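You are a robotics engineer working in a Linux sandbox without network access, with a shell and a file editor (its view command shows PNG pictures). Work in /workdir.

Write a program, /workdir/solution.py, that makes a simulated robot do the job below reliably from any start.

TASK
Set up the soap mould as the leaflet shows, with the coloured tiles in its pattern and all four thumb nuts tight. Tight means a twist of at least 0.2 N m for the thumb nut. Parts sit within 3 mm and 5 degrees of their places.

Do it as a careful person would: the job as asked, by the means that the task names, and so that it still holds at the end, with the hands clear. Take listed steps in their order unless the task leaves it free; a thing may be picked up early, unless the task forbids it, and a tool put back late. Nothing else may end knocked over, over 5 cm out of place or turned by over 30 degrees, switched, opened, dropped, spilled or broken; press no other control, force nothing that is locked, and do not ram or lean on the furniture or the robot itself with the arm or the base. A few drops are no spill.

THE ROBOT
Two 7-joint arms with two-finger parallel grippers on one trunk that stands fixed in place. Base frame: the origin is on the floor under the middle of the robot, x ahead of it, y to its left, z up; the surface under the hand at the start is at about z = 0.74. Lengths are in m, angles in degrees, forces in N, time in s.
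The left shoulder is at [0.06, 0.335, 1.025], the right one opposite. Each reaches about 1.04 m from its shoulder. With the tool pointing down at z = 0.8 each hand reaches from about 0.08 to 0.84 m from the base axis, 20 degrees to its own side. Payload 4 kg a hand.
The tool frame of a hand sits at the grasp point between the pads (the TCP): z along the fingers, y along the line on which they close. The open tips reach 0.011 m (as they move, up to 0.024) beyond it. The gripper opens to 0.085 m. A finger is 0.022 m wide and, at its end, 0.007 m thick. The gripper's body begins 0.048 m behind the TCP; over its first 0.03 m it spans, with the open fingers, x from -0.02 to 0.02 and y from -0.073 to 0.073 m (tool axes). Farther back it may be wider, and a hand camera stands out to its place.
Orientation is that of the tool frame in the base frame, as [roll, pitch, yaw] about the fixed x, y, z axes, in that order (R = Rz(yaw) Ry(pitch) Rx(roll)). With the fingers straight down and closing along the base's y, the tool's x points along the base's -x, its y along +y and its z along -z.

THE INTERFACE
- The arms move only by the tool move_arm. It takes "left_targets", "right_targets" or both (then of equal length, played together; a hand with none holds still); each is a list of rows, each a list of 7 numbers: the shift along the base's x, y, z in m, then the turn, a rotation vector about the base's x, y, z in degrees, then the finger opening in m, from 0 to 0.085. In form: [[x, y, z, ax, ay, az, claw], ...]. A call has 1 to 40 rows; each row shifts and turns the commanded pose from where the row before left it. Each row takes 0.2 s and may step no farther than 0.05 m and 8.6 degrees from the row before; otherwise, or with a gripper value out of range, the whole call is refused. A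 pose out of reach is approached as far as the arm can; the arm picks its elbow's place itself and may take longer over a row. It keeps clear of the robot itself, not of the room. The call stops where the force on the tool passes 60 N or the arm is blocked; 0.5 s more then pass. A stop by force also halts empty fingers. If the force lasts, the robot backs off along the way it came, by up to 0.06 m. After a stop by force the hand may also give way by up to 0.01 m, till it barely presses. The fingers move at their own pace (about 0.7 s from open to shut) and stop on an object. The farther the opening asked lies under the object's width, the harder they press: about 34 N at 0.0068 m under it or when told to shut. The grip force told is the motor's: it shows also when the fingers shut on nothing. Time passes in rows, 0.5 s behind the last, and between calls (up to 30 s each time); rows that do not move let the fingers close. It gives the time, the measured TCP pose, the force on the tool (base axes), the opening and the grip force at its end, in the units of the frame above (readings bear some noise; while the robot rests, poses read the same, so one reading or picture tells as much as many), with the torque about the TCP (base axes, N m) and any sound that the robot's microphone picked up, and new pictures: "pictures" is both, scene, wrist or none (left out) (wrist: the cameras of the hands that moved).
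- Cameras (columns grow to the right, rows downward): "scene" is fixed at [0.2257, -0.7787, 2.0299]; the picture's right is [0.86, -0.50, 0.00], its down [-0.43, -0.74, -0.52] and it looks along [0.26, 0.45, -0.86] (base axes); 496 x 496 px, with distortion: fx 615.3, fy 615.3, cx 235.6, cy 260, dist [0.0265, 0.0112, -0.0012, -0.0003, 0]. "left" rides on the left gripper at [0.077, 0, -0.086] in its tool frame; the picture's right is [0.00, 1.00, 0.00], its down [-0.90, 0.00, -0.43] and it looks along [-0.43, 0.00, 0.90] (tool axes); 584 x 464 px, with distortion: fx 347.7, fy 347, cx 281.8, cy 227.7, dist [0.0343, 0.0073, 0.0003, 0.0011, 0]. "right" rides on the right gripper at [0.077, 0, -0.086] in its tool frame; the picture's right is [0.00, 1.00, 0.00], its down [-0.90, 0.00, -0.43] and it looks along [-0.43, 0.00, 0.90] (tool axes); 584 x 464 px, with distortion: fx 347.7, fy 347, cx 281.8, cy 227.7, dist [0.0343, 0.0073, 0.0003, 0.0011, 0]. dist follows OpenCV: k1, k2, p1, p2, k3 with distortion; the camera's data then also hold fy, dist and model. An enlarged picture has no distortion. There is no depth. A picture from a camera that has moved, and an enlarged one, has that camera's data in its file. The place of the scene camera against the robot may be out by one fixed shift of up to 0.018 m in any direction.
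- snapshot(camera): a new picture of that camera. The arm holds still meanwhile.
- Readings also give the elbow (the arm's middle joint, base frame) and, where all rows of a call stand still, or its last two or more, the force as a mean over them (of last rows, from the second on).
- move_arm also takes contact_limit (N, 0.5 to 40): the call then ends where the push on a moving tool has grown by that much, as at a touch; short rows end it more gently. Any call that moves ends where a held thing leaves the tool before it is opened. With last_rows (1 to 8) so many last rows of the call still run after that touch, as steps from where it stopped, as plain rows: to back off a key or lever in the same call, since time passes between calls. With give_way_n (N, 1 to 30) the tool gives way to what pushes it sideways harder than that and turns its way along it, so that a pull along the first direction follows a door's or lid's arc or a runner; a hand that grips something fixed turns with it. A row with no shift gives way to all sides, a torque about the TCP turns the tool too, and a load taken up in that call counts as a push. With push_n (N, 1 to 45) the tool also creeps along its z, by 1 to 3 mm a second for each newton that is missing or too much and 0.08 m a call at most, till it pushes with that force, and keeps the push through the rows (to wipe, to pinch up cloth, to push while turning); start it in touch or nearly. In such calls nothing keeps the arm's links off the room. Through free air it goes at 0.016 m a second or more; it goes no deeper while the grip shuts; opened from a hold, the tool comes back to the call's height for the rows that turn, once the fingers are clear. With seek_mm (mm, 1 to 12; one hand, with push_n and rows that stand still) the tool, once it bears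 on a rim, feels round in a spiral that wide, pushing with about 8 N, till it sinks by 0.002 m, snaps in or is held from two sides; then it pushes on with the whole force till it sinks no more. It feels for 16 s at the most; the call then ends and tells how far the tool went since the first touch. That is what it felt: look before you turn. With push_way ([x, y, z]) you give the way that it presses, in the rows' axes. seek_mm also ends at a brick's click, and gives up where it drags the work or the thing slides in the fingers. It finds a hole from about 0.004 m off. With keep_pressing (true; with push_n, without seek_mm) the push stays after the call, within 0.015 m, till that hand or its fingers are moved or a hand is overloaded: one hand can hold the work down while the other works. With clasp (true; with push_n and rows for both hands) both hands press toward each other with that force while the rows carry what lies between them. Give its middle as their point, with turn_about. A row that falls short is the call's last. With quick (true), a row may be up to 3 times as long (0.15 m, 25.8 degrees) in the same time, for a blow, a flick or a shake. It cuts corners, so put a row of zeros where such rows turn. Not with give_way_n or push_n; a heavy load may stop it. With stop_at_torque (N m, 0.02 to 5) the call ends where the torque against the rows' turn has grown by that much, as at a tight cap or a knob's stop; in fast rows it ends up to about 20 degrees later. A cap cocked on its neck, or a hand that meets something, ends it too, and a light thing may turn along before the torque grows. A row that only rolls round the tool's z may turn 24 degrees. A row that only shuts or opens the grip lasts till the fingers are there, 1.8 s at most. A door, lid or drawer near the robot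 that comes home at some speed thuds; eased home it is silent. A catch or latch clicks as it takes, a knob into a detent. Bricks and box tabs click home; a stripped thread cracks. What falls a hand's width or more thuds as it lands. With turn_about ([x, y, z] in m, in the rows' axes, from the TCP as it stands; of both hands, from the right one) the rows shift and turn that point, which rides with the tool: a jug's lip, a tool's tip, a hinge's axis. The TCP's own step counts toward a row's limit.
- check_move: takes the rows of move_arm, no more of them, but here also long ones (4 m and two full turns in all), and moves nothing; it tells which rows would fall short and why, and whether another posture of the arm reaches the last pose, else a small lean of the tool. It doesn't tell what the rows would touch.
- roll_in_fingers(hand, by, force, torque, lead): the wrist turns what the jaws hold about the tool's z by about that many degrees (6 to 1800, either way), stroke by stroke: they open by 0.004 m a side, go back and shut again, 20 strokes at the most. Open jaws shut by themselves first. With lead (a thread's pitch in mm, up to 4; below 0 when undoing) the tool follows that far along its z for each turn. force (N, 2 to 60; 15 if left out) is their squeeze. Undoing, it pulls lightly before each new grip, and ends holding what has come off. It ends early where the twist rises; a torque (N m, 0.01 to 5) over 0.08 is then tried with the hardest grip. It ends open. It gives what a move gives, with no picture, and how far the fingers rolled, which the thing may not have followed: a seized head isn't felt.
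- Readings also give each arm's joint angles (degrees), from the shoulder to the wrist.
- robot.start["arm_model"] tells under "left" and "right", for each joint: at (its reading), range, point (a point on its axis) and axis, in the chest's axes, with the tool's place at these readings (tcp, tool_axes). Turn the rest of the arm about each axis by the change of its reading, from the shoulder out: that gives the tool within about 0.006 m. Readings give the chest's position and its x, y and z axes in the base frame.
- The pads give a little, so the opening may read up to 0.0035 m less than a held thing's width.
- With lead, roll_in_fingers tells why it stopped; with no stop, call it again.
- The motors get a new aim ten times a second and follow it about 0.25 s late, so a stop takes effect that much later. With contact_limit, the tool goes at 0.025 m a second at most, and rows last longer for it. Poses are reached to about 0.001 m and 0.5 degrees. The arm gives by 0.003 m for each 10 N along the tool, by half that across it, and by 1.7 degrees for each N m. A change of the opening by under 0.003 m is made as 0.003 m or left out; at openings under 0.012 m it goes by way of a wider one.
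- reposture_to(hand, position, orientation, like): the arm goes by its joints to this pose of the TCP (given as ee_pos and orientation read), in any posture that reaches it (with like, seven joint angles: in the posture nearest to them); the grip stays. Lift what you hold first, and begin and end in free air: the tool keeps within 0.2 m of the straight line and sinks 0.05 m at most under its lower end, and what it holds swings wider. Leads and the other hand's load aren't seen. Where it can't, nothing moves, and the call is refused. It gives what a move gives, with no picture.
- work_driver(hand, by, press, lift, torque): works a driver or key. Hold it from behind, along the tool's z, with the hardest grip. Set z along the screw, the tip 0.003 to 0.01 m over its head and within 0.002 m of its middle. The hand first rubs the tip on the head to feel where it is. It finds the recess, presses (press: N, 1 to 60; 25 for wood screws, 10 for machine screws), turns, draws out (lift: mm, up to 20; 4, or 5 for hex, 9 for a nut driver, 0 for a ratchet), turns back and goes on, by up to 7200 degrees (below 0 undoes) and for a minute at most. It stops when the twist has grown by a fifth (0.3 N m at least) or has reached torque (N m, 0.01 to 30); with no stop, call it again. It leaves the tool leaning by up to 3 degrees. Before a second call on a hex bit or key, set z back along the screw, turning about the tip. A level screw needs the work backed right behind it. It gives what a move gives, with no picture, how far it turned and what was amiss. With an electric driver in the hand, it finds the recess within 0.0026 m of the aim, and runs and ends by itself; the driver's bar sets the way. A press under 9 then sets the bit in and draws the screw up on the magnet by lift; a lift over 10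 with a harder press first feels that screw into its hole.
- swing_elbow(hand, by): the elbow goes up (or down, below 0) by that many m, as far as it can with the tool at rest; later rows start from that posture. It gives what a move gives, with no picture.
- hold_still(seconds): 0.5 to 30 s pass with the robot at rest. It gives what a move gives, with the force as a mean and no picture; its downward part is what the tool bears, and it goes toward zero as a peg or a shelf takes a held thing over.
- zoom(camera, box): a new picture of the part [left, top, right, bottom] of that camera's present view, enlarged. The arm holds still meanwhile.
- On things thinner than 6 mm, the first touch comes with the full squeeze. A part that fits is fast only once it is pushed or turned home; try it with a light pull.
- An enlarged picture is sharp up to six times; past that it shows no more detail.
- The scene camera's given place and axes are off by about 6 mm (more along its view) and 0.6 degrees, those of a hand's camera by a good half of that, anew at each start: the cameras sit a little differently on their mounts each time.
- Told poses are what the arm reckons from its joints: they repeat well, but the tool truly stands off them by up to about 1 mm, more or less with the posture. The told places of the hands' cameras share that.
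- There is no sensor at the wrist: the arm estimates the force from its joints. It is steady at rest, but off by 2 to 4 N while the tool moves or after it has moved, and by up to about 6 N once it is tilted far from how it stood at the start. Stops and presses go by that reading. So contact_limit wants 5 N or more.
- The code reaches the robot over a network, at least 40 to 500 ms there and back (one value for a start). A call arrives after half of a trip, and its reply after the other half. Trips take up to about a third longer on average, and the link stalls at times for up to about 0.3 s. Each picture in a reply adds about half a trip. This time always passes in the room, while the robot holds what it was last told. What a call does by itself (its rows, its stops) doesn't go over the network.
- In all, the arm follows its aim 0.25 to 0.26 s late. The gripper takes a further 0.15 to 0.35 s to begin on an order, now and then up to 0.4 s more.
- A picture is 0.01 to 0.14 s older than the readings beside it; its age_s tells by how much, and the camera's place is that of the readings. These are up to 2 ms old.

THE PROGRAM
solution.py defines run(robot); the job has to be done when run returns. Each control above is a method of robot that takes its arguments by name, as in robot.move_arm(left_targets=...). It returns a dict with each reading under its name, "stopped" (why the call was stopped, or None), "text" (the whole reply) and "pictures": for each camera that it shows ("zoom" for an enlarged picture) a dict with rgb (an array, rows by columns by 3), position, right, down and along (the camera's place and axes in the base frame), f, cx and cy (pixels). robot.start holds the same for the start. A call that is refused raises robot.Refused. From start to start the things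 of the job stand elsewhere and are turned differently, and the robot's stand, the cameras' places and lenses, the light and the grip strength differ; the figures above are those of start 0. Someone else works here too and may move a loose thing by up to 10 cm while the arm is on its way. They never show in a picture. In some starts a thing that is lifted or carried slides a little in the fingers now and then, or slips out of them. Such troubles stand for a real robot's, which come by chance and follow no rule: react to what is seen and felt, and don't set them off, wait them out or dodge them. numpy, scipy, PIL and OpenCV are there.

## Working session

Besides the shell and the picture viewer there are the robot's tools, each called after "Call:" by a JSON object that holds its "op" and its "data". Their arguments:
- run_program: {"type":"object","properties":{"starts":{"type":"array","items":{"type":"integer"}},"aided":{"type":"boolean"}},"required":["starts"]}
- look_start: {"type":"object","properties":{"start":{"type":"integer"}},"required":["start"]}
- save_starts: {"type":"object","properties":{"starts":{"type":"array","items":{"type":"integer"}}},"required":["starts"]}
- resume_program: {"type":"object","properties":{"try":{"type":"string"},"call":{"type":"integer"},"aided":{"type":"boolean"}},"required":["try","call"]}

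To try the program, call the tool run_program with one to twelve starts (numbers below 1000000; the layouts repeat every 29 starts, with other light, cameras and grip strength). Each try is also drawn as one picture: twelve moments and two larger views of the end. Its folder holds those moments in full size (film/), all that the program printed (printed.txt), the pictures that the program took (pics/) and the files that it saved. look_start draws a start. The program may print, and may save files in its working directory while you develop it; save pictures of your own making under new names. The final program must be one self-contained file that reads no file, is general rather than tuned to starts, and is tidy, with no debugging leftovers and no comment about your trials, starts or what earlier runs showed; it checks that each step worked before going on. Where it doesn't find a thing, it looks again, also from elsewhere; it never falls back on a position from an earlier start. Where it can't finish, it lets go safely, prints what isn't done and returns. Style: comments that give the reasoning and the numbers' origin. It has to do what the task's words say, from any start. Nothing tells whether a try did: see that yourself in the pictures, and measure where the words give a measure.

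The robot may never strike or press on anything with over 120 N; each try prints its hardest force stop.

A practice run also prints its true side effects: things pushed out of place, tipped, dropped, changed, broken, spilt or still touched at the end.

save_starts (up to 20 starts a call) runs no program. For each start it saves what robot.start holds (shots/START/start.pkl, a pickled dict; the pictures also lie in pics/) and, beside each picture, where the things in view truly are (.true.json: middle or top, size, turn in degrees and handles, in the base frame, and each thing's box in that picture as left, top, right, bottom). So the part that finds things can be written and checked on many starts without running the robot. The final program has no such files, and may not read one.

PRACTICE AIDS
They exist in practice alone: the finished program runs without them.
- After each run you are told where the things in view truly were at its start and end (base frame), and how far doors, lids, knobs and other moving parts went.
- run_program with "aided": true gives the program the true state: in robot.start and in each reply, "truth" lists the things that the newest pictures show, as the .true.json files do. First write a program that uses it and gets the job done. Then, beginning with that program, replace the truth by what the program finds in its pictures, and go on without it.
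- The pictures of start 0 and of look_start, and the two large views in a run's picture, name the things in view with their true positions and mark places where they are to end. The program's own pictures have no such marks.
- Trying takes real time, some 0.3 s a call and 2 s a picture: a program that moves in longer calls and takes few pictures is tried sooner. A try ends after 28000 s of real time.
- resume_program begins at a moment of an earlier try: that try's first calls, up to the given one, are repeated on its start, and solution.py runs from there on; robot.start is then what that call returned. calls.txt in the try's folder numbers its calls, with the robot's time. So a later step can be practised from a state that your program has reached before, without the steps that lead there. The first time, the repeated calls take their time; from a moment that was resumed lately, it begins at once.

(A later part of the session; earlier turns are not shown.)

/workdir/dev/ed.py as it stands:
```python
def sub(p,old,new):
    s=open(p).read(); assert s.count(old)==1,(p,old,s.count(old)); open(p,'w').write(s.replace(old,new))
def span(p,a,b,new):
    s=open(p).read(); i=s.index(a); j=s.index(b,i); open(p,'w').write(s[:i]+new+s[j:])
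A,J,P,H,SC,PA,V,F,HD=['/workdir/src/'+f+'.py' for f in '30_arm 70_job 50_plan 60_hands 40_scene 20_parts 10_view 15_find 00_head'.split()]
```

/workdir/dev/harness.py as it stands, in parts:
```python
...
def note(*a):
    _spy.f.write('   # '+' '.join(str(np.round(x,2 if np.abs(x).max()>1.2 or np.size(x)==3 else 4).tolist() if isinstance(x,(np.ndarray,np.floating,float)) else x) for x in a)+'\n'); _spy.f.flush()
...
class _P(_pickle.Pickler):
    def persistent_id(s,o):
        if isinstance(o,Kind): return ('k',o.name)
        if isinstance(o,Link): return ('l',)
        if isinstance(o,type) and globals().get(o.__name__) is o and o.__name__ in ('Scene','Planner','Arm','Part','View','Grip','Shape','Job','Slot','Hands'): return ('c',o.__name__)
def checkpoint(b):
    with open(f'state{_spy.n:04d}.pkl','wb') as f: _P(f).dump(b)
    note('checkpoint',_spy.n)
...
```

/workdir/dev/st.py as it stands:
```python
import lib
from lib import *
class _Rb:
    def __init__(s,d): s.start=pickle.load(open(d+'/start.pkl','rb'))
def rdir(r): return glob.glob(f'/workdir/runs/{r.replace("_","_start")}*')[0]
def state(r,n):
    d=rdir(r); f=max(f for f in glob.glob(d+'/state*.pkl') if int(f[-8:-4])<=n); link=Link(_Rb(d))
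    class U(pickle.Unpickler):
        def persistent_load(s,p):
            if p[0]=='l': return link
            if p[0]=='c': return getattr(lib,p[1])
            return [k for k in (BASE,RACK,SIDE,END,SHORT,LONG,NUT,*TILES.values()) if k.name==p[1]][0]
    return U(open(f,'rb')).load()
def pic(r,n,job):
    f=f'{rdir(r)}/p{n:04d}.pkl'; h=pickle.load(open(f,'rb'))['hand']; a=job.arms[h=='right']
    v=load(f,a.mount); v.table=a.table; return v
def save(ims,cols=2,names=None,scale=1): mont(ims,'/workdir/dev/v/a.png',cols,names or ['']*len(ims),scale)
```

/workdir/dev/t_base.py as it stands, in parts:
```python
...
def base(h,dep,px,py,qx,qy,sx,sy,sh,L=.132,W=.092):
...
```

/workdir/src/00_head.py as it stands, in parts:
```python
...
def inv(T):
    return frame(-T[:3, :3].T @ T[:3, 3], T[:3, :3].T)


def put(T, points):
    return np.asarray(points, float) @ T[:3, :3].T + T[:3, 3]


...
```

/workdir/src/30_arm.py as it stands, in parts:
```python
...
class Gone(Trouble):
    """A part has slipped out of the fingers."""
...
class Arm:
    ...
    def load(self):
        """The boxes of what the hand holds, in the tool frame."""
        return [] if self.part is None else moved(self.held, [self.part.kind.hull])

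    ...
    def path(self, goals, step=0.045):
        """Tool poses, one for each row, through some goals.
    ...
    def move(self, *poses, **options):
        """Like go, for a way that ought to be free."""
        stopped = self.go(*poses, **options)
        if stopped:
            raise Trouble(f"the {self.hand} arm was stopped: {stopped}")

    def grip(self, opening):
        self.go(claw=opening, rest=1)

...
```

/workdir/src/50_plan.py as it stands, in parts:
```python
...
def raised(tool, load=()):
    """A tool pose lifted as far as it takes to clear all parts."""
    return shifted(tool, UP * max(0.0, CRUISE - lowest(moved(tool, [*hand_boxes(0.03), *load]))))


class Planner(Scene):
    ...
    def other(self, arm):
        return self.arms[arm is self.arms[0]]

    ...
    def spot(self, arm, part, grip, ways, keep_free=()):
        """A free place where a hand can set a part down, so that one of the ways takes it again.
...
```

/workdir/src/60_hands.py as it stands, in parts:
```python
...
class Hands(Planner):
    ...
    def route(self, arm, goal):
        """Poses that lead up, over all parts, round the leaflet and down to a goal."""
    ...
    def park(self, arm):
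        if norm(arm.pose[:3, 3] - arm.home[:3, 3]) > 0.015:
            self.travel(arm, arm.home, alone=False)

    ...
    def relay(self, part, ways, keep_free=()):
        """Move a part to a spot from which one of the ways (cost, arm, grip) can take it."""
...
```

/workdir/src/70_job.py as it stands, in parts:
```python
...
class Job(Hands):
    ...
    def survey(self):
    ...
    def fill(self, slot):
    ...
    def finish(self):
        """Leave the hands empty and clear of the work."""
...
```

```bash
cd /workdir
cat > dev/main6.py <<'E'


class Dropper(Job):
    def hover(self, arm, seat, height, aside=0.0):
        name = "tile" if arm.part.kind.tile else arm.part.kind.name
        self.count[name] = self.count.get(name, 0) + 1
        if self.plan.get(name) == self.count[name]:
            self.park(self.other(arm))
            arm.aim = arm.pose
            poses = arm.path(self.route(arm, raised(self.base.pose @ seat @ inv(arm.held), arm.load)))
            k = self.rng.uniform(0.1, 1.15)
            arm.move(*poses[:max(1, int(k * len(poses)))])
            part, arm.part = arm.part, None
            arm.grip(arm.way.width + 0.012)
            arm.grip(0.0)
            part.pose, part.state = arm.pose @ arm.held, "fallen"
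            note("===== DROP", part, k, part.middle, put(inv(self.base.pose), part.middle) * 1e3)
            raise Gone("dropped")
        super().hover(arm, seat, height, aside)


def run(robot):
    job = Dropper(robot)
    job.rng = rng = np.random.default_rng(int(np.asarray(robot.start["pictures"]["left"]["rgb"]).sum()))
    job.count = {}
    most = {"tile": 8, "grooved side": 2, "end board": 2, "short divider": 3, "long divider": 1, "thumb nut": 4}
    names = rng.choice(list(most), 3, replace=False, p=[.15, .1, .15, .3, .15, .15])
    job.plan = {str(n): int(rng.integers(most[n])) + 1 for n in names}
    note("plan", job.plan)
    try:
        job.survey()
        for slot in job.slots:
            checkpoint(job)
            job.fill(slot)
        print("The mould is set up and its nuts are tight.")
    except Trouble as trouble:
        print(f"Given up: {trouble}.")
    finally:
        job.finish()
E
sed -i "s/'Job','Slot','Hands')/'Job','Slot','Hands','Dropper')/" dev/harness.py
sed -i "s/if p\[0\]=='c': return getattr(lib,p\[1\])/if p[0]=='c': return getattr(lib,p[1].replace('Dropper','Job'))/" dev/st.py
dev/mk dev/main6.py; python - <<'E'
import pickle
s=pickle.load(open('/workdir/runs/024_start56/start.pkl','rb')); print(s['pictures'].keys())
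E
df -h /workdir | tail -1; du -sh runs
```

```text
dict_keys(['scene', 'right', 'left'])
/dev/vda        252G  4.7G   77G   6% /
3.2G	runs
```

Call:
{"op": "run_program", "data": {"starts": [56,57,64,77,90,92,94,95,98,99,101,105]}}

```text
start 56: the program ran to its end; ended at 2040 s after 765 calls; force stops 0; side effects: none; picture: runs/025_start56/film.png
truly, at the start (base frame, m): soap mould base middle [0.578, -0.089, 0.772], turned -95.0 degrees; mould tile middle [0.512, -0.483, 0.749], turned -87.0 degrees; mould tile middle [0.443, -0.307, 0.749], turned -8.0 degrees; mould tile middle [0.402, -0.479, 0.749], turned -146.0 degrees; mould tile middle [0.597, -0.28, 0.749], turned -111.0 degrees; mould tile middle [0.549, -0.562, 0.749], turned 164.0 degrees; mould tile middle [0.657, -0.36, 0.749], turned -120.0 degrees; mould tile middle [0.43, -0.393, 0.749], turned 64.0 degrees; mould tile middle [0.555, -0.389, 0.749], turned -81.0 degrees; grooved side middle [0.483, 0.2, 0.76], turned -90.0 degrees; grooved side middle [0.402, 0.269, 0.76], turned 89.0 degrees; end board middle [0.721, 0.313, 0.76], turned -174.0 degrees; end board middle [0.448, 0.202, 0.76], turned -6.0 degrees; short divider middle [0.623, 0.231, 0.768], turned 0.0 degrees; short divider middle [0.623, 0.189, 0.768], turned 0.0 degrees; short divider middle [0.623, 0.147, 0.768], turned 0.0 degrees
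truly, at the end (base frame, m): soap mould base middle [0.578, -0.089, 0.772], turned -95.0 degrees; mould tile middle [0.54, -0.156, 0.761], turned -95.0 degrees; mould tile middle [0.61, -0.07, 0.761], turned -95.0 degrees; mould tile middle [0.548, -0.064, 0.761], turned -95.0 degrees; mould tile middle [0.552, -0.018, 0.761], turned -95.0 degrees; mould tile middle [0.603, -0.161, 0.761], turned -95.0 degrees; mould tile middle [0.606, -0.115, 0.761], turned -95.0 degrees; mould tile middle [0.545, -0.11, 0.761], turned 85.0 degrees; mould tile middle [0.615, -0.024, 0.761], turned -94.0 degrees; grooved side middle [0.648, -0.095, 0.775], turned -95.0 degrees; grooved side middle [0.507, -0.083, 0.775], turned 85.0 degrees; end board middle [0.569, -0.185, 0.775], turned 85.0 degrees; end board middle [0.586, 0.006, 0.775], turned -95.0 degrees; short divider middle [0.574, -0.135, 0.775], turned -5.0 degrees; short divider middle [0.578, -0.09, 0.775], turned -5.0 degrees; short divider middle [0.582, -0.044, 0.775], turned -5.0 degrees
yellow tile at (-69, 31) mm on the base: dropped
end board at (-95, 0) mm on the base: dropped
end board at (-95, 0) mm on the base: the end board slipped out of the left hand
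end board at (95, 0) mm on the base: the end board slipped out of the right hand
short divider at (-46, 0) mm on the base: the short divider slipped out of the left hand
short divider at (-46, 0) mm on the base: the left arm was stopped: stopped in row 2 (left hand): the held thing left the tool; the commanded pose is now the measured one
short divider at (0, 0) mm on the base: dropped
The mould is set up and its nuts are tight.

start 57: the program ran to its end; ended at 953 s after 503 calls; force stops 0; side effects: none; picture: runs/025_start57/film.png
truly, at the start (base frame, m): soap mould base middle [0.71, -0.053, 0.772], turned -85.0 degrees; mould tile middle [0.947, -0.513, 0.749], turned 136.0 degrees; mould tile middle [0.657, -0.337, 0.749], turned -92.0 degrees; mould tile middle [0.535, -0.312, 0.749], turned 158.0 degrees; mould tile middle [0.743, -0.513, 0.749], turned -43.0 degrees; mould tile middle [0.866, -0.358, 0.749], turned -163.0 degrees; mould tile middle [0.609, -0.254, 0.749], turned -157.0 degrees; mould tile middle [0.56, -0.473, 0.749], turned -91.0 degrees; mould tile middle [0.555, -0.106, 0.749], turned -25.0 degrees; grooved side middle [0.572, 0.292, 0.76], turned -98.0 degrees; grooved side middle [0.5, 0.292, 0.76], turned 89.0 degrees; end board middle [0.763, 0.318, 0.768], turned -96.0 degrees; end board middle [0.874, 0.015, 0.76], turned -10.0 degrees; short divider middle [0.754, 0.233, 0.768], turned -6.0 degrees; short divider middle [0.75, 0.191, 0.768], turned -6.0 degrees; short divider middle [0.746, 0.149, 0.768], turned -6.0 degrees
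truly, at the end (base frame, m): soap mould base middle [0.633, -0.054, 0.772], turned -85.0 degrees; mould tile middle [0.657, 0.017, 0.761], turned -85.0 degrees; mould tile middle [0.662, -0.029, 0.761], turned -85.0 degrees; mould tile middle [0.6, -0.035, 0.761], turned 95.0 degrees; mould tile middle [0.596, 0.011, 0.761], turned -85.0 degrees; mould tile middle [0.671, -0.12, 0.761], turned -85.0 degrees; mould tile middle [0.605, -0.081, 0.761], turned -85.0 degrees; mould tile middle [0.609, -0.126, 0.761], turned -85.0 degrees; grooved side middle [0.703, -0.048, 0.775], turned -85.0 degrees; grooved side middle [0.562, -0.062, 0.775], turned 95.0 degrees; end board middle [0.763, 0.158, 0.78], turned -91.0 degrees; end board middle [0.642, -0.151, 0.775], turned -84.0 degrees; short divider middle [0.749, 0.235, 0.768], turned -1.0 degrees; short divider middle [0.532, 0.156, 0.742], turned 30.0 degrees; short divider middle [0.747, 0.151, 0.768], turned -1.0 degrees; long divider middle [0.651, 0.231, 0.768], turned -91.0 degrees
pink tile at (-69, -31) mm on the base: the pink tile is not between the fingers
end board at (-95, 0) mm on the base: dropped
end board at (95, 0) mm on the base: the end board is not between the fingers
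end board at (95, 0) mm on the base: the end board is not between the fingers
end board at (95, 0) mm on the base: the end board is not between the fingers
end board at (95, 0) mm on the base: the end board is not between the fingers
end board at (95, 0) mm on the base: the end board is not between the fingers
end board at (95, 0) mm on the base: the end board is not between the fingers
end board at (95, 0) mm on the base: the end board is not between the fingers
Given up: the end board at (95, 0) mm on the base could not be fitted.

start 64: the program ran to its end; ended at 1022 s after 515 calls; force stops 0; side effects: none; picture: runs/025_start64/film.png
truly, at the start (base frame, m): soap mould base middle [0.735, 0.068, 0.772], turned -90.0 degrees; mould tile middle [0.725, -0.126, 0.749], turned -72.0 degrees; mould tile middle [0.634, -0.476, 0.749], turned 70.0 degrees; mould tile middle [0.621, -0.334, 0.749], turned -149.0 degrees; mould tile middle [0.823, -0.142, 0.749], turned 89.0 degrees; mould tile middle [0.835, -0.284, 0.749], turned 103.0 degrees; mould tile middle [0.545, -0.123, 0.749], turned -100.0 degrees; mould tile middle [0.522, 0.03, 0.749], turned -11.0 degrees; mould tile middle [0.544, -0.311, 0.749], turned -89.0 degrees; grooved side middle [0.568, 0.364, 0.76], turned -90.0 degrees; grooved side middle [0.513, 0.265, 0.76], turned -82.0 degrees; end board middle [0.877, 0.458, 0.76], turned -161.0 degrees; end board middle [0.595, 0.534, 0.76], turned 104.0 degrees; short divider middle [0.754, 0.35, 0.768], turned 0.0 degrees; short divider middle [0.754, 0.308, 0.768], turned 0.0 degrees; short divider middle [0.754, 0.266, 0.768], turned 0.0 degrees
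truly, at the end (base frame, m): soap mould base middle [0.638, 0.011, 0.772], turned -90.0 degrees; mould tile middle [0.669, 0.081, 0.761], turned -90.0 degrees; mould tile middle [0.608, -0.011, 0.761], turned 90.0 degrees; mould tile middle [0.67, -0.011, 0.761], turned -90.0 degrees; mould tile middle [0.67, -0.058, 0.761], turned 91.0 degrees; mould tile middle [0.607, 0.081, 0.761], turned 90.0 degrees; mould tile middle [0.608, 0.034, 0.761], turned -90.0 degrees; mould tile middle [0.669, 0.035, 0.761], turned 90.0 degrees; mould tile middle [0.608, -0.058, 0.761], turned -89.0 degrees; grooved side middle [0.568, 0.012, 0.775], turned 90.0 degrees; grooved side middle [0.709, 0.012, 0.775], turned -90.0 degrees; end board middle [0.639, 0.108, 0.775], turned -90.0 degrees; end board middle [0.639, -0.084, 0.775], turned 90.0 degrees; short divider middle [0.639, -0.034, 0.775], turned 0.0 degrees; short divider middle [0.639, 0.012, 0.775], turned 0.0 degrees; short divider middle [0.639, 0.058, 0.775], turned 0.0 degrees
green tile at (23, 31) mm on the base: dropped
short divider at (0, 0) mm on the base: dropped
thumb nut at (-110, -72) mm on the base: dropped
thumb nut at (-110, -72) mm on the base: the thumb nut is not between the fingers
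thumb nut at (-110, -72) mm on the base: the thumb nut is not between the fingers
thumb nut at (-110, -72) mm on the base: the thumb nut is not between the fingers
thumb nut at (-110, -72) mm on the base: the thumb nut is not between the fingers
thumb nut at (-110, -72) mm on the base: the thumb nut is not between the fingers
thumb nut at (-110, -72) mm on the base: the thumb nut is not between the fingers
Given up: the thumb nut at (-110, -72) mm on the base could not be fitted.

start 77: the program ran to its end; ended at 861 s after 458 calls; force stops 0; side effects: none; picture: runs/025_start77/film.png
truly, at the start (base frame, m): soap mould base middle [0.673, -0.104, 0.772], turned -82.0 degrees; mould tile middle [0.681, -0.379, 0.749], turned -177.0 degrees; mould tile middle [0.496, -0.565, 0.749], turned 134.0 degrees; mould tile middle [0.563, -0.349, 0.749], turned 2.0 degrees; mould tile middle [0.868, -0.296, 0.749], turned -127.0 degrees; mould tile middle [0.768, -0.345, 0.749], turned -36.0 degrees; mould tile middle [0.607, -0.471, 0.749], turned 142.0 degrees; mould tile middle [0.503, -0.224, 0.749], turned -91.0 degrees; mould tile middle [0.677, -0.306, 0.749], turned 81.0 degrees; grooved side middle [0.531, 0.08, 0.76], turned -88.0 degrees; grooved side middle [0.479, 0.17, 0.76], turned 86.0 degrees; end board middle [0.707, 0.271, 0.768], turned -92.0 degrees; end board middle [0.634, 0.361, 0.76], turned 115.0 degrees; short divider middle [0.704, 0.186, 0.768], turned -2.0 degrees; short divider middle [0.702, 0.144, 0.768], turned -2.0 degrees; short divider middle [0.701, 0.102, 0.768], turned -2.0 degrees
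truly, at the end (base frame, m): soap mould base middle [0.673, -0.104, 0.772], turned -82.0 degrees; mould tile middle [0.693, -0.032, 0.761], turned -82.0 degrees; mould tile middle [0.7, -0.077, 0.761], turned 98.0 degrees; mould tile middle [0.707, -0.122, 0.761], turned 98.0 degrees; mould tile middle [0.712, -0.168, 0.761], turned -82.0 degrees; mould tile middle [0.632, -0.04, 0.761], turned -82.0 degrees; mould tile middle [0.639, -0.086, 0.761], turned 98.0 degrees; mould tile middle [0.646, -0.132, 0.761], turned -82.0 degrees; mould tile middle [0.652, -0.177, 0.761], turned 98.0 degrees; grooved side middle [0.603, -0.114, 0.775], turned 98.0 degrees; grooved side middle [0.743, -0.094, 0.775], turned -82.0 degrees; end board middle [0.659, -0.009, 0.775], turned -82.0 degrees; end board middle [0.687, -0.199, 0.775], turned 98.0 degrees; short divider middle [0.704, 0.186, 0.768], turned -2.0 degrees; short divider middle [0.52, -0.181, 0.76], turned 60.0 degrees; short divider middle [0.68, -0.149, 0.775], turned 8.0 degrees
pink tile at (-69, -31) mm on the base: the pink tile is not between the fingers
grooved side at (0, -70) mm on the base: the grooved side does not go in
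short divider at (-46, 0) mm on the base: dropped
short divider at (-46, 0) mm on the base: the short divider does not go in
short divider at (-46, 0) mm on the base: the short divider does not go in
short divider at (-46, 0) mm on the base: the short divider does not go in
short divider at (-46, 0) mm on the base: the short divider does not go in
short divider at (-46, 0) mm on the base: the short divider does not go in
short divider at (-46, 0) mm on the base: the short divider does not go in
Given up: the short divider at (-46, 0) mm on the base could not be fitted.

start 90: the program ran to its end; ended at 1305 s after 594 calls; force stops 0; side effects: none; picture: runs/025_start90/film.png
truly, at the start (base frame, m): soap mould base middle [0.537, 0.015, 0.772], turned 3.0 degrees; mould tile middle [0.474, -0.292, 0.749], turned 134.0 degrees; mould tile middle [0.559, -0.304, 0.749], turned -10.0 degrees; mould tile middle [0.774, -0.479, 0.749], turned 75.0 degrees; mould tile middle [0.743, -0.249, 0.749], turned 71.0 degrees; mould tile middle [0.483, -0.436, 0.749], turned -172.0 degrees; mould tile middle [0.659, -0.297, 0.749], turned 124.0 degrees; mould tile middle [0.582, -0.449, 0.749], turned 42.0 degrees; mould tile middle [0.624, -0.132, 0.749], turned -57.0 degrees; grooved side middle [0.497, 0.263, 0.76], turned -88.0 degrees; grooved side middle [0.439, 0.295, 0.76], turned 89.0 degrees; end board middle [0.536, 0.336, 0.76], turned 177.0 degrees; end board middle [0.755, -0.095, 0.76], turned 175.0 degrees; short divider middle [0.686, 0.255, 0.768], turned -15.0 degrees; short divider middle [0.675, 0.215, 0.768], turned -15.0 degrees; short divider middle [0.664, 0.174, 0.768], turned -15.0 degrees
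truly, at the end (base frame, m): soap mould base middle [0.537, 0.015, 0.772], turned 3.0 degrees; mould tile middle [0.466, 0.043, 0.761], turned -177.0 degrees; mould tile middle [0.561, -0.014, 0.761], turned 3.0 degrees; mould tile middle [0.516, -0.016, 0.761], turned -177.0 degrees; mould tile middle [0.47, -0.019, 0.761], turned -177.0 degrees; mould tile middle [0.604, 0.049, 0.761], turned 2.0 degrees; mould tile middle [0.558, 0.048, 0.761], turned -177.0 degrees; mould tile middle [0.513, 0.045, 0.761], turned -177.0 degrees; mould tile middle [0.608, -0.012, 0.761], turned 3.0 degrees; grooved side middle [0.533, 0.086, 0.775], turned 3.0 degrees; grooved side middle [0.541, -0.055, 0.775], turned -177.0 degrees; end board middle [0.442, 0.011, 0.775], turned 3.0 degrees; end board middle [0.632, 0.021, 0.775], turned -177.0 degrees; short divider middle [0.491, 0.013, 0.775], turned -87.0 degrees; short divider middle [0.486, 0.157, 0.742], turned -144.0 degrees; short divider middle [0.551, 0.031, 0.785], turned -45.0 degrees
blue tile at (23, -31) mm on the base: the blue tile slipped out of the right hand
grooved side at (0, 70) mm on the base: the grooved side slipped out of the left hand
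short divider at (-46, 0) mm on the base: the short divider slipped out of the left hand
short divider at (-46, 0) mm on the base: the short divider slipped out of the left hand
short divider at (0, 0) mm on the base: the short divider does not go in
short divider at (0, 0) mm on the base: the short divider does not go in
short divider at (0, 0) mm on the base: the short divider does not go in
short divider at (0, 0) mm on the base: the short divider is nowhere to be seen
short divider at (0, 0) mm on the base: the short divider is nowhere to be seen
short divider at (0, 0) mm on the base: the short divider is nowhere to be seen
short divider at (0, 0) mm on the base: the short divider is nowhere to be seen
Given up: the short divider at (0, 0) mm on the base could not be fitted.

start 92: the program ran to its end; ended at 2458 s after 797 calls; force stops 0; side effects: none; picture: runs/025_start92/film.png
truly, at the start (base frame, m): soap mould base middle [0.544, 0.057, 0.772], turned 176.0 degrees; mould tile middle [0.563, -0.106, 0.749], turned -91.0 degrees; mould tile middle [0.528, -0.218, 0.749], turned -130.0 degrees; mould tile middle [0.587, -0.314, 0.749], turned 156.0 degrees; mould tile middle [0.481, 0.242, 0.749], turned 64.0 degrees; mould tile middle [0.738, -0.16, 0.749], turned 78.0 degrees; mould tile middle [0.442, -0.102, 0.749], turned 158.0 degrees; mould tile middle [0.439, -0.286, 0.749], turned -166.0 degrees; mould tile middle [0.418, -0.412, 0.749], turned -58.0 degrees; grooved side middle [0.547, 0.406, 0.76], turned -92.0 degrees; grooved side middle [0.423, 0.436, 0.76], turned 81.0 degrees; end board middle [0.586, 0.56, 0.76], turned -80.0 degrees; end board middle [0.704, 0.357, 0.768], turned -85.0 degrees; short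 divider middle [0.708, 0.315, 0.768], turned 5.0 degrees; short divider middle [0.712, 0.274, 0.768], turned 5.0 degrees; short divider middle [0.716, 0.232, 0.768], turned 5.0 degrees
truly, at the end (base frame, m): soap mould base middle [0.489, 0.084, 0.772], turned -151.0 degrees; mould tile middle [0.414, 0.078, 0.761], turned 29.0 degrees; mould tile middle [0.524, 0.067, 0.761], turned 28.0 degrees; mould tile middle [0.495, 0.122, 0.761], turned -152.0 degrees; mould tile middle [0.444, 0.024, 0.761], turned 28.0 degrees; mould tile middle [0.535, 0.144, 0.761], turned -151.0 degrees; mould tile middle [0.484, 0.046, 0.761], turned -152.0 degrees; mould tile middle [0.454, 0.101, 0.761], turned 29.0 degrees; mould tile middle [0.565, 0.09, 0.761], turned 28.0 degrees; grooved side middle [0.523, 0.022, 0.775], turned -151.0 degrees; grooved side middle [0.456, 0.146, 0.775], turned 29.0 degrees; end board middle [0.573, 0.129, 0.775], turned -152.0 degrees; end board middle [0.405, 0.038, 0.775], turned -152.0 degrees; short divider middle [0.53, 0.105, 0.775], turned -62.0 degrees; short divider middle [0.489, 0.084, 0.775], turned -62.0 degrees; short divider middle [0.449, 0.062, 0.775], turned -61.0 degrees
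grooved side at (0, -70) mm on the base: dropped
grooved side at (0, -70) mm on the base: the base is no longer where it was
end board at (95, 0) mm on the base: dropped
end board at (95, 0) mm on the base: the end board is not between the fingers
end board at (95, 0) mm on the base: the right arm did not get to its goal
short divider at (46, 0) mm on the base: dropped
The mould is set up and its nuts are tight.

start 94: the program ran to its end; ended at 2585 s after 1144 calls; force stops 0; side effects: none; picture: runs/025_start94/film.png
truly, at the start (base frame, m): soap mould base middle [0.54, -0.05, 0.772], turned -90.0 degrees; mould tile middle [0.769, -0.323, 0.749], turned -179.0 degrees; mould tile middle [0.705, -0.112, 0.749], turned 168.0 degrees; mould tile middle [0.784, -0.461, 0.749], turned -30.0 degrees; mould tile middle [0.398, -0.238, 0.749], turned -57.0 degrees; mould tile middle [0.56, -0.262, 0.749], turned 32.0 degrees; mould tile middle [0.366, 0.002, 0.749], turned -16.0 degrees; mould tile middle [0.392, -0.549, 0.749], turned 168.0 degrees; mould tile middle [0.515, -0.598, 0.749], turned 96.0 degrees; grooved side middle [0.499, 0.304, 0.76], turned -93.0 degrees; grooved side middle [0.363, 0.185, 0.76], turned 84.0 degrees; end board middle [0.57, 0.45, 0.76], turned 88.0 degrees; end board middle [0.67, 0.286, 0.768], turned -88.0 degrees; short divider middle [0.671, 0.244, 0.768], turned 2.0 degrees; short divider middle [0.672, 0.202, 0.768], turned 2.0 degrees; short divider middle [0.674, 0.16, 0.768], turned 2.0 degrees
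truly, at the end (base frame, m): soap mould base middle [0.54, -0.05, 0.772], turned -90.0 degrees; mould tile middle [0.571, 0.018, 0.761], turned 90.0 degrees; mould tile middle [0.571, -0.027, 0.761], turned 90.0 degrees; mould tile middle [0.571, -0.073, 0.761], turned -89.0 degrees; mould tile middle [0.509, 0.018, 0.761], turned -90.0 degrees; mould tile middle [0.572, -0.119, 0.761], turned 90.0 degrees; mould tile middle [0.51, -0.028, 0.761], turned -90.0 degrees; mould tile middle [0.509, -0.074, 0.761], turned -90.0 degrees; mould tile middle [0.509, -0.12, 0.761], turned 90.0 degrees; grooved side middle [0.611, -0.05, 0.775], turned -90.0 degrees; grooved side middle [0.469, -0.051, 0.775], turned 90.0 degrees; end board middle [0.541, -0.146, 0.775], turned 90.0 degrees; end board middle [0.517, 0.137, 0.804], turned -93.0 degrees; short divider middle [0.671, 0.244, 0.768], turned 2.0 degrees; short divider middle [0.672, 0.202, 0.768], turned 2.0 degrees; short divider middle [0.674, 0.16, 0.768], turned 2.0 degrees
yellow tile at (-69, 31) mm on the base: the yellow tile is not between the fingers
blue tile at (23, -31) mm on the base: dropped
end board at (95, 0) mm on the base: dropped
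end board at (95, 0) mm on the base: the end board is nowhere to be seen
end board at (95, 0) mm on the base: the end board is nowhere to be seen
end board at (95, 0) mm on the base: the end board is nowhere to be seen
end board at (95, 0) mm on the base: the end board is nowhere to be seen
Given up: the end board at (95, 0) mm on the base could not be fitted.

start 95: the program ran to its end; ended at 2066 s after 751 calls; force stops 0; side effects: none; picture: runs/025_start95/film.png
truly, at the start (base frame, m): soap mould base middle [0.491, 0.14, 0.772], turned 6.0 degrees; mould tile middle [0.666, -0.362, 0.749], turned -131.0 degrees; mould tile middle [0.701, -0.11, 0.749], turned 67.0 degrees; mould tile middle [0.483, -0.187, 0.749], turned 113.0 degrees; mould tile middle [0.696, 0.158, 0.749], turned 114.0 degrees; mould tile middle [0.469, -0.352, 0.749], turned -13.0 degrees; mould tile middle [0.7, 0.039, 0.749], turned -70.0 degrees; mould tile middle [0.672, -0.202, 0.749], turned -32.0 degrees; mould tile middle [0.532, -0.112, 0.749], turned -66.0 degrees; grooved side middle [0.446, 0.515, 0.76], turned 90.0 degrees; grooved side middle [0.394, 0.437, 0.76], turned -87.0 degrees; end board middle [0.547, 0.554, 0.76], turned 80.0 degrees; end board middle [0.611, 0.42, 0.768], turned -91.0 degrees; short divider middle [0.61, 0.378, 0.768], turned -1.0 degrees; short divider middle [0.609, 0.336, 0.768], turned -1.0 degrees; short divider middle [0.607, 0.294, 0.768], turned -1.0 degrees
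truly, at the end (base frame, m): soap mould base middle [0.491, 0.139, 0.772], turned 6.0 degrees; mould tile middle [0.562, 0.115, 0.761], turned 6.0 degrees; mould tile middle [0.517, 0.11, 0.761], turned -174.0 degrees; mould tile middle [0.51, 0.172, 0.761], turned -174.0 degrees; mould tile middle [0.556, 0.177, 0.761], turned 6.0 degrees; mould tile middle [0.425, 0.101, 0.761], turned 6.0 degrees; mould tile middle [0.471, 0.106, 0.761], turned -174.0 degrees; mould tile middle [0.464, 0.168, 0.761], turned 6.0 degrees; mould tile middle [0.419, 0.163, 0.761], turned 6.0 degrees; grooved side middle [0.483, 0.21, 0.775], turned 6.0 degrees; grooved side middle [0.497, 0.069, 0.775], turned -174.0 degrees; end board middle [0.586, 0.148, 0.775], turned -174.0 degrees; end board middle [0.395, 0.129, 0.775], turned -174.0 degrees; short divider middle [0.49, 0.139, 0.775], turned -84.0 degrees; short divider middle [0.445, 0.135, 0.775], turned -84.0 degrees; short divider middle [0.536, 0.144, 0.775], turned -84.0 degrees
end board at (95, 0) mm on the base: dropped
short divider at (0, 0) mm on the base: dropped
short divider at (0, 0) mm on the base: the short divider is nowhere to be seen
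thumb nut at (-110, -72) mm on the base: dropped
The mould is set up and its nuts are tight.

start 98: the program ran to its end; ended at 1400 s after 659 calls; force stops 0; side effects: none; picture: runs/025_start98/film.png
truly, at the start (base frame, m): soap mould base middle [0.59, -0.05, 0.772], turned -90.0 degrees; mould tile middle [0.428, -0.101, 0.749], turned -115.0 degrees; mould tile middle [0.441, -0.187, 0.749], turned 105.0 degrees; mould tile middle [0.75, -0.356, 0.749], turned -34.0 degrees; mould tile middle [0.741, -0.112, 0.749], turned -14.0 degrees; mould tile middle [0.543, -0.29, 0.749], turned -13.0 degrees; mould tile middle [0.737, 0.024, 0.749], turned -79.0 degrees; mould tile middle [0.651, -0.281, 0.749], turned 150.0 degrees; mould tile middle [0.436, -0.298, 0.749], turned -152.0 degrees; grooved side middle [0.51, 0.281, 0.76], turned -92.0 degrees; grooved side middle [0.43, 0.255, 0.76], turned 103.0 degrees; end board middle [0.771, 0.374, 0.76], turned -159.0 degrees; end board middle [0.66, 0.398, 0.766], turned -15.0 degrees; short divider middle [0.658, 0.264, 0.768], turned -1.0 degrees; short divider middle [0.658, 0.222, 0.768], turned -1.0 degrees; short divider middle [0.657, 0.18, 0.768], turned -1.0 degrees
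truly, at the end (base frame, m): soap mould base middle [0.59, -0.05, 0.772], turned -90.0 degrees; mould tile middle [0.621, 0.019, 0.761], turned -90.0 degrees; mould tile middle [0.56, -0.074, 0.761], turned 90.0 degrees; mould tile middle [0.559, -0.028, 0.761], turned -90.0 degrees; mould tile middle [0.621, -0.119, 0.761], turned -90.0 degrees; mould tile middle [0.559, 0.018, 0.761], turned -90.0 degrees; mould tile middle [0.62, -0.073, 0.761], turned -90.0 degrees; mould tile middle [0.622, -0.027, 0.761], turned 90.0 degrees; mould tile middle [0.559, -0.119, 0.761], turned -90.0 degrees; grooved side middle [0.661, -0.05, 0.775], turned -90.0 degrees; grooved side middle [0.52, -0.051, 0.775], turned 90.0 degrees; end board middle [0.591, -0.146, 0.775], turned -90.0 degrees; end board middle [0.591, 0.045, 0.775], turned 90.0 degrees; short divider middle [0.634, 0.248, 0.762], turned -2.0 degrees; short divider middle [0.59, -0.05, 0.775], turned 0.0 degrees; short divider middle [0.59, -0.097, 0.775], turned 0.0 degrees
end board at (-95, 0) mm on the base: dropped
end board at (95, 0) mm on the base: the end board does not go in
short divider at (-46, 0) mm on the base: the short divider slipped out of the left hand
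short divider at (0, 0) mm on the base: dropped
short divider at (0, 0) mm on the base: the short divider is nowhere to be seen
short divider at (0, 0) mm on the base: the short divider is no longer where it was
short divider at (0, 0) mm on the base: the short divider is nowhere to be seen
short divider at (0, 0) mm on the base: no hand can bring the short divider to where it is needed
short divider at (0, 0) mm on the base: the short divider is no longer where it was
short divider at (0, 0) mm on the base: no hand can bring the short divider to where it is needed
Given up: the short divider at (0, 0) mm on the base could not be fitted.

start 99: the program ran to its end; ended at 1003 s after 524 calls; force stops 0; side effects: none; picture: runs/025_start99/film.png
truly, at the start (base frame, m): soap mould base middle [0.533, 0.065, 0.772], turned -97.0 degrees; mould tile middle [0.612, -0.357, 0.749], turned -76.0 degrees; mould tile middle [0.359, -0.088, 0.749], turned 92.0 degrees; mould tile middle [0.44, -0.126, 0.749], turned -177.0 degrees; mould tile middle [0.615, -0.26, 0.749], turned 15.0 degrees; mould tile middle [0.364, -0.191, 0.749], turned 27.0 degrees; mould tile middle [0.709, 0.138, 0.749], turned -168.0 degrees; mould tile middle [0.466, -0.216, 0.749], turned 149.0 degrees; mould tile middle [0.519, -0.312, 0.749], turned -36.0 degrees; grooved side middle [0.482, 0.366, 0.76], turned -91.0 degrees; grooved side middle [0.375, 0.381, 0.76], turned 105.0 degrees; end board middle [0.652, 0.456, 0.768], turned -92.0 degrees; end board middle [0.46, 0.552, 0.76], turned -90.0 degrees; short divider middle [0.65, 0.371, 0.768], turned -2.0 degrees; short divider middle [0.649, 0.329, 0.768], turned -2.0 degrees; short divider middle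 [0.648, 0.287, 0.768], turned -2.0 degrees
truly, at the end (base frame, m): soap mould base middle [0.533, 0.065, 0.772], turned -96.0 degrees; mould tile middle [0.494, -0.001, 0.761], turned -96.0 degrees; mould tile middle [0.5, 0.045, 0.761], turned 83.0 degrees; mould tile middle [0.505, 0.09, 0.761], turned -96.0 degrees; mould tile middle [0.555, -0.007, 0.761], turned 84.0 degrees; mould tile middle [0.509, 0.136, 0.761], turned 84.0 degrees; mould tile middle [0.56, 0.038, 0.761], turned -96.0 degrees; mould tile middle [0.566, 0.084, 0.761], turned 84.0 degrees; mould tile middle [0.571, 0.129, 0.761], turned -96.0 degrees; grooved side middle [0.603, 0.056, 0.775], turned -97.0 degrees; grooved side middle [0.462, 0.072, 0.775], turned 83.0 degrees; end board middle [0.544, 0.159, 0.775], turned -97.0 degrees; end board middle [0.522, -0.031, 0.775], turned -96.0 degrees; short divider middle [0.65, 0.371, 0.768], turned -2.0 degrees; short divider middle [0.649, 0.329, 0.768], turned -2.0 degrees; short divider middle [0.648, 0.287, 0.768], turned -2.0 degrees
end board at (95, 0) mm on the base: dropped
end board at (95, 0) mm on the base: the end board is not between the fingers
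end board at (95, 0) mm on the base: the end board is nowhere to be seen
end board at (95, 0) mm on the base: the end board is no longer where it was
end board at (95, 0) mm on the base: the end board is nowhere to be seen
end board at (95, 0) mm on the base: the end board is nowhere to be seen
end board at (95, 0) mm on the base: the end board is not between the fingers
Given up: the end board at (95, 0) mm on the base could not be fitted.

start 101: the program ran to its end; ended at 748 s after 477 calls; force stops 0; side effects: none; picture: runs/025_start101/film.png
truly, at the start (base frame, m): soap mould base middle [0.524, -0.07, 0.772], turned -90.0 degrees; mould tile middle [0.368, -0.206, 0.749], turned -140.0 degrees; mould tile middle [0.451, -0.341, 0.749], turned -90.0 degrees; mould tile middle [0.639, -0.511, 0.749], turned -22.0 degrees; mould tile middle [0.38, -0.424, 0.749], turned 18.0 degrees; mould tile middle [0.644, -0.352, 0.749], turned 22.0 degrees; mould tile middle [0.441, -0.56, 0.749], turned 69.0 degrees; mould tile middle [0.469, -0.42, 0.749], turned -25.0 degrees; mould tile middle [0.656, -0.269, 0.749], turned 124.0 degrees; grooved side middle [0.434, 0.204, 0.76], turned -96.0 degrees; grooved side middle [0.36, 0.311, 0.76], turned -96.0 degrees; end board middle [0.633, 0.446, 0.765], turned -39.0 degrees; end board middle [0.542, 0.095, 0.76], turned -91.0 degrees; short divider middle [0.609, 0.295, 0.768], turned 15.0 degrees; short divider middle [0.62, 0.255, 0.768], turned 15.0 degrees; short divider middle [0.631, 0.214, 0.768], turned 15.0 degrees
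truly, at the end (base frame, m): soap mould base middle [0.524, -0.07, 0.772], turned -90.0 degrees; mould tile middle [0.493, -0.14, 0.761], turned -90.0 degrees; mould tile middle [0.494, -0.094, 0.761], turned -90.0 degrees; mould tile middle [0.556, -0.094, 0.761], turned -90.0 degrees; mould tile middle [0.493, -0.002, 0.761], turned 91.0 degrees; mould tile middle [0.556, -0.14, 0.761], turned 90.0 degrees; mould tile middle [0.494, -0.048, 0.761], turned 91.0 degrees; mould tile middle [0.555, -0.047, 0.761], turned -90.0 degrees; mould tile middle [0.555, -0.001, 0.761], turned 90.0 degrees; grooved side middle [0.483, -0.072, 0.781], turned 87.0 degrees; grooved side middle [0.401, -0.259, 0.76], turned -90.0 degrees; end board middle [0.633, 0.446, 0.765], turned -39.0 degrees; end board middle [0.542, 0.095, 0.76], turned -91.0 degrees; short divider middle [0.609, 0.295, 0.768], turned 15.0 degrees; short divider middle [0.62, 0.255, 0.768], turned 15.0 degrees; short divider middle [0.631, 0.214, 0.768], turned 15.0 degrees
grooved side at (0, 70) mm on the base: dropped
Given up: the grooved side at (0, 70) mm on the base could not be fitted.

start 105: the program ran to its end; ended at 1090 s after 542 calls; force stops 0; side effects: none; picture: runs/025_start105/film.png
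truly, at the start (base frame, m): soap mould base middle [0.611, -0.119, 0.772], turned -90.0 degrees; mould tile middle [0.738, -0.462, 0.749], turned 59.0 degrees; mould tile middle [0.458, -0.39, 0.749], turned 148.0 degrees; mould tile middle [0.495, -0.574, 0.749], turned -15.0 degrees; mould tile middle [0.876, -0.403, 0.749], turned -134.0 degrees; mould tile middle [0.833, -0.566, 0.749], turned 58.0 degrees; mould tile middle [0.679, -0.357, 0.749], turned 55.0 degrees; mould tile middle [0.468, -0.308, 0.749], turned -59.0 degrees; mould tile middle [0.552, -0.355, 0.749], turned 139.0 degrees; grooved side middle [0.485, 0.212, 0.76], turned -81.0 degrees; grooved side middle [0.402, 0.154, 0.76], turned 86.0 degrees; end board middle [0.643, 0.25, 0.768], turned -78.0 degrees; end board middle [0.625, 0.425, 0.76], turned -6.0 degrees; short divider middle [0.661, 0.167, 0.768], turned 12.0 degrees; short divider middle [0.669, 0.126, 0.768], turned 12.0 degrees; short divider middle [0.677, 0.085, 0.768], turned 12.0 degrees
truly, at the end (base frame, m): soap mould base middle [0.611, -0.119, 0.772], turned -90.0 degrees; mould tile middle [0.642, -0.051, 0.761], turned 90.0 degrees; mould tile middle [0.642, -0.096, 0.761], turned 90.0 degrees; mould tile middle [0.642, -0.142, 0.761], turned 90.0 degrees; mould tile middle [0.642, -0.188, 0.761], turned 90.0 degrees; mould tile middle [0.579, -0.05, 0.761], turned 90.0 degrees; mould tile middle [0.58, -0.096, 0.761], turned 90.0 degrees; mould tile middle [0.58, -0.143, 0.761], turned -90.0 degrees; mould tile middle [0.58, -0.189, 0.761], turned 90.0 degrees; grooved side middle [0.603, 0.081, 0.768], turned -79.0 degrees; grooved side middle [0.54, -0.119, 0.775], turned 90.0 degrees; end board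 middle [0.643, 0.249, 0.768], turned -79.0 degrees; end board middle [0.625, 0.425, 0.76], turned -6.0 degrees; short divider middle [0.675, 0.171, 0.768], turned 11.0 degrees; short divider middle [0.682, 0.128, 0.768], turned 11.0 degrees; short divider middle [0.694, 0.087, 0.768], turned 11.0 degrees
pink tile at (-69, -31) mm on the base: dropped
grooved side at (0, -70) mm on the base: dropped
grooved side at (0, -70) mm on the base: the grooved side is nowhere to be seen
grooved side at (0, -70) mm on the base: the grooved side is nowhere to be seen
grooved side at (0, -70) mm on the base: the grooved side is nowhere to be seen
grooved side at (0, -70) mm on the base: the grooved side is nowhere to be seen
grooved side at (0, -70) mm on the base: the grooved side is nowhere to be seen
grooved side at (0, -70) mm on the base: the grooved side is nowhere to be seen
Given up: the grooved side at (0, -70) mm on the base could not be fitted.
```

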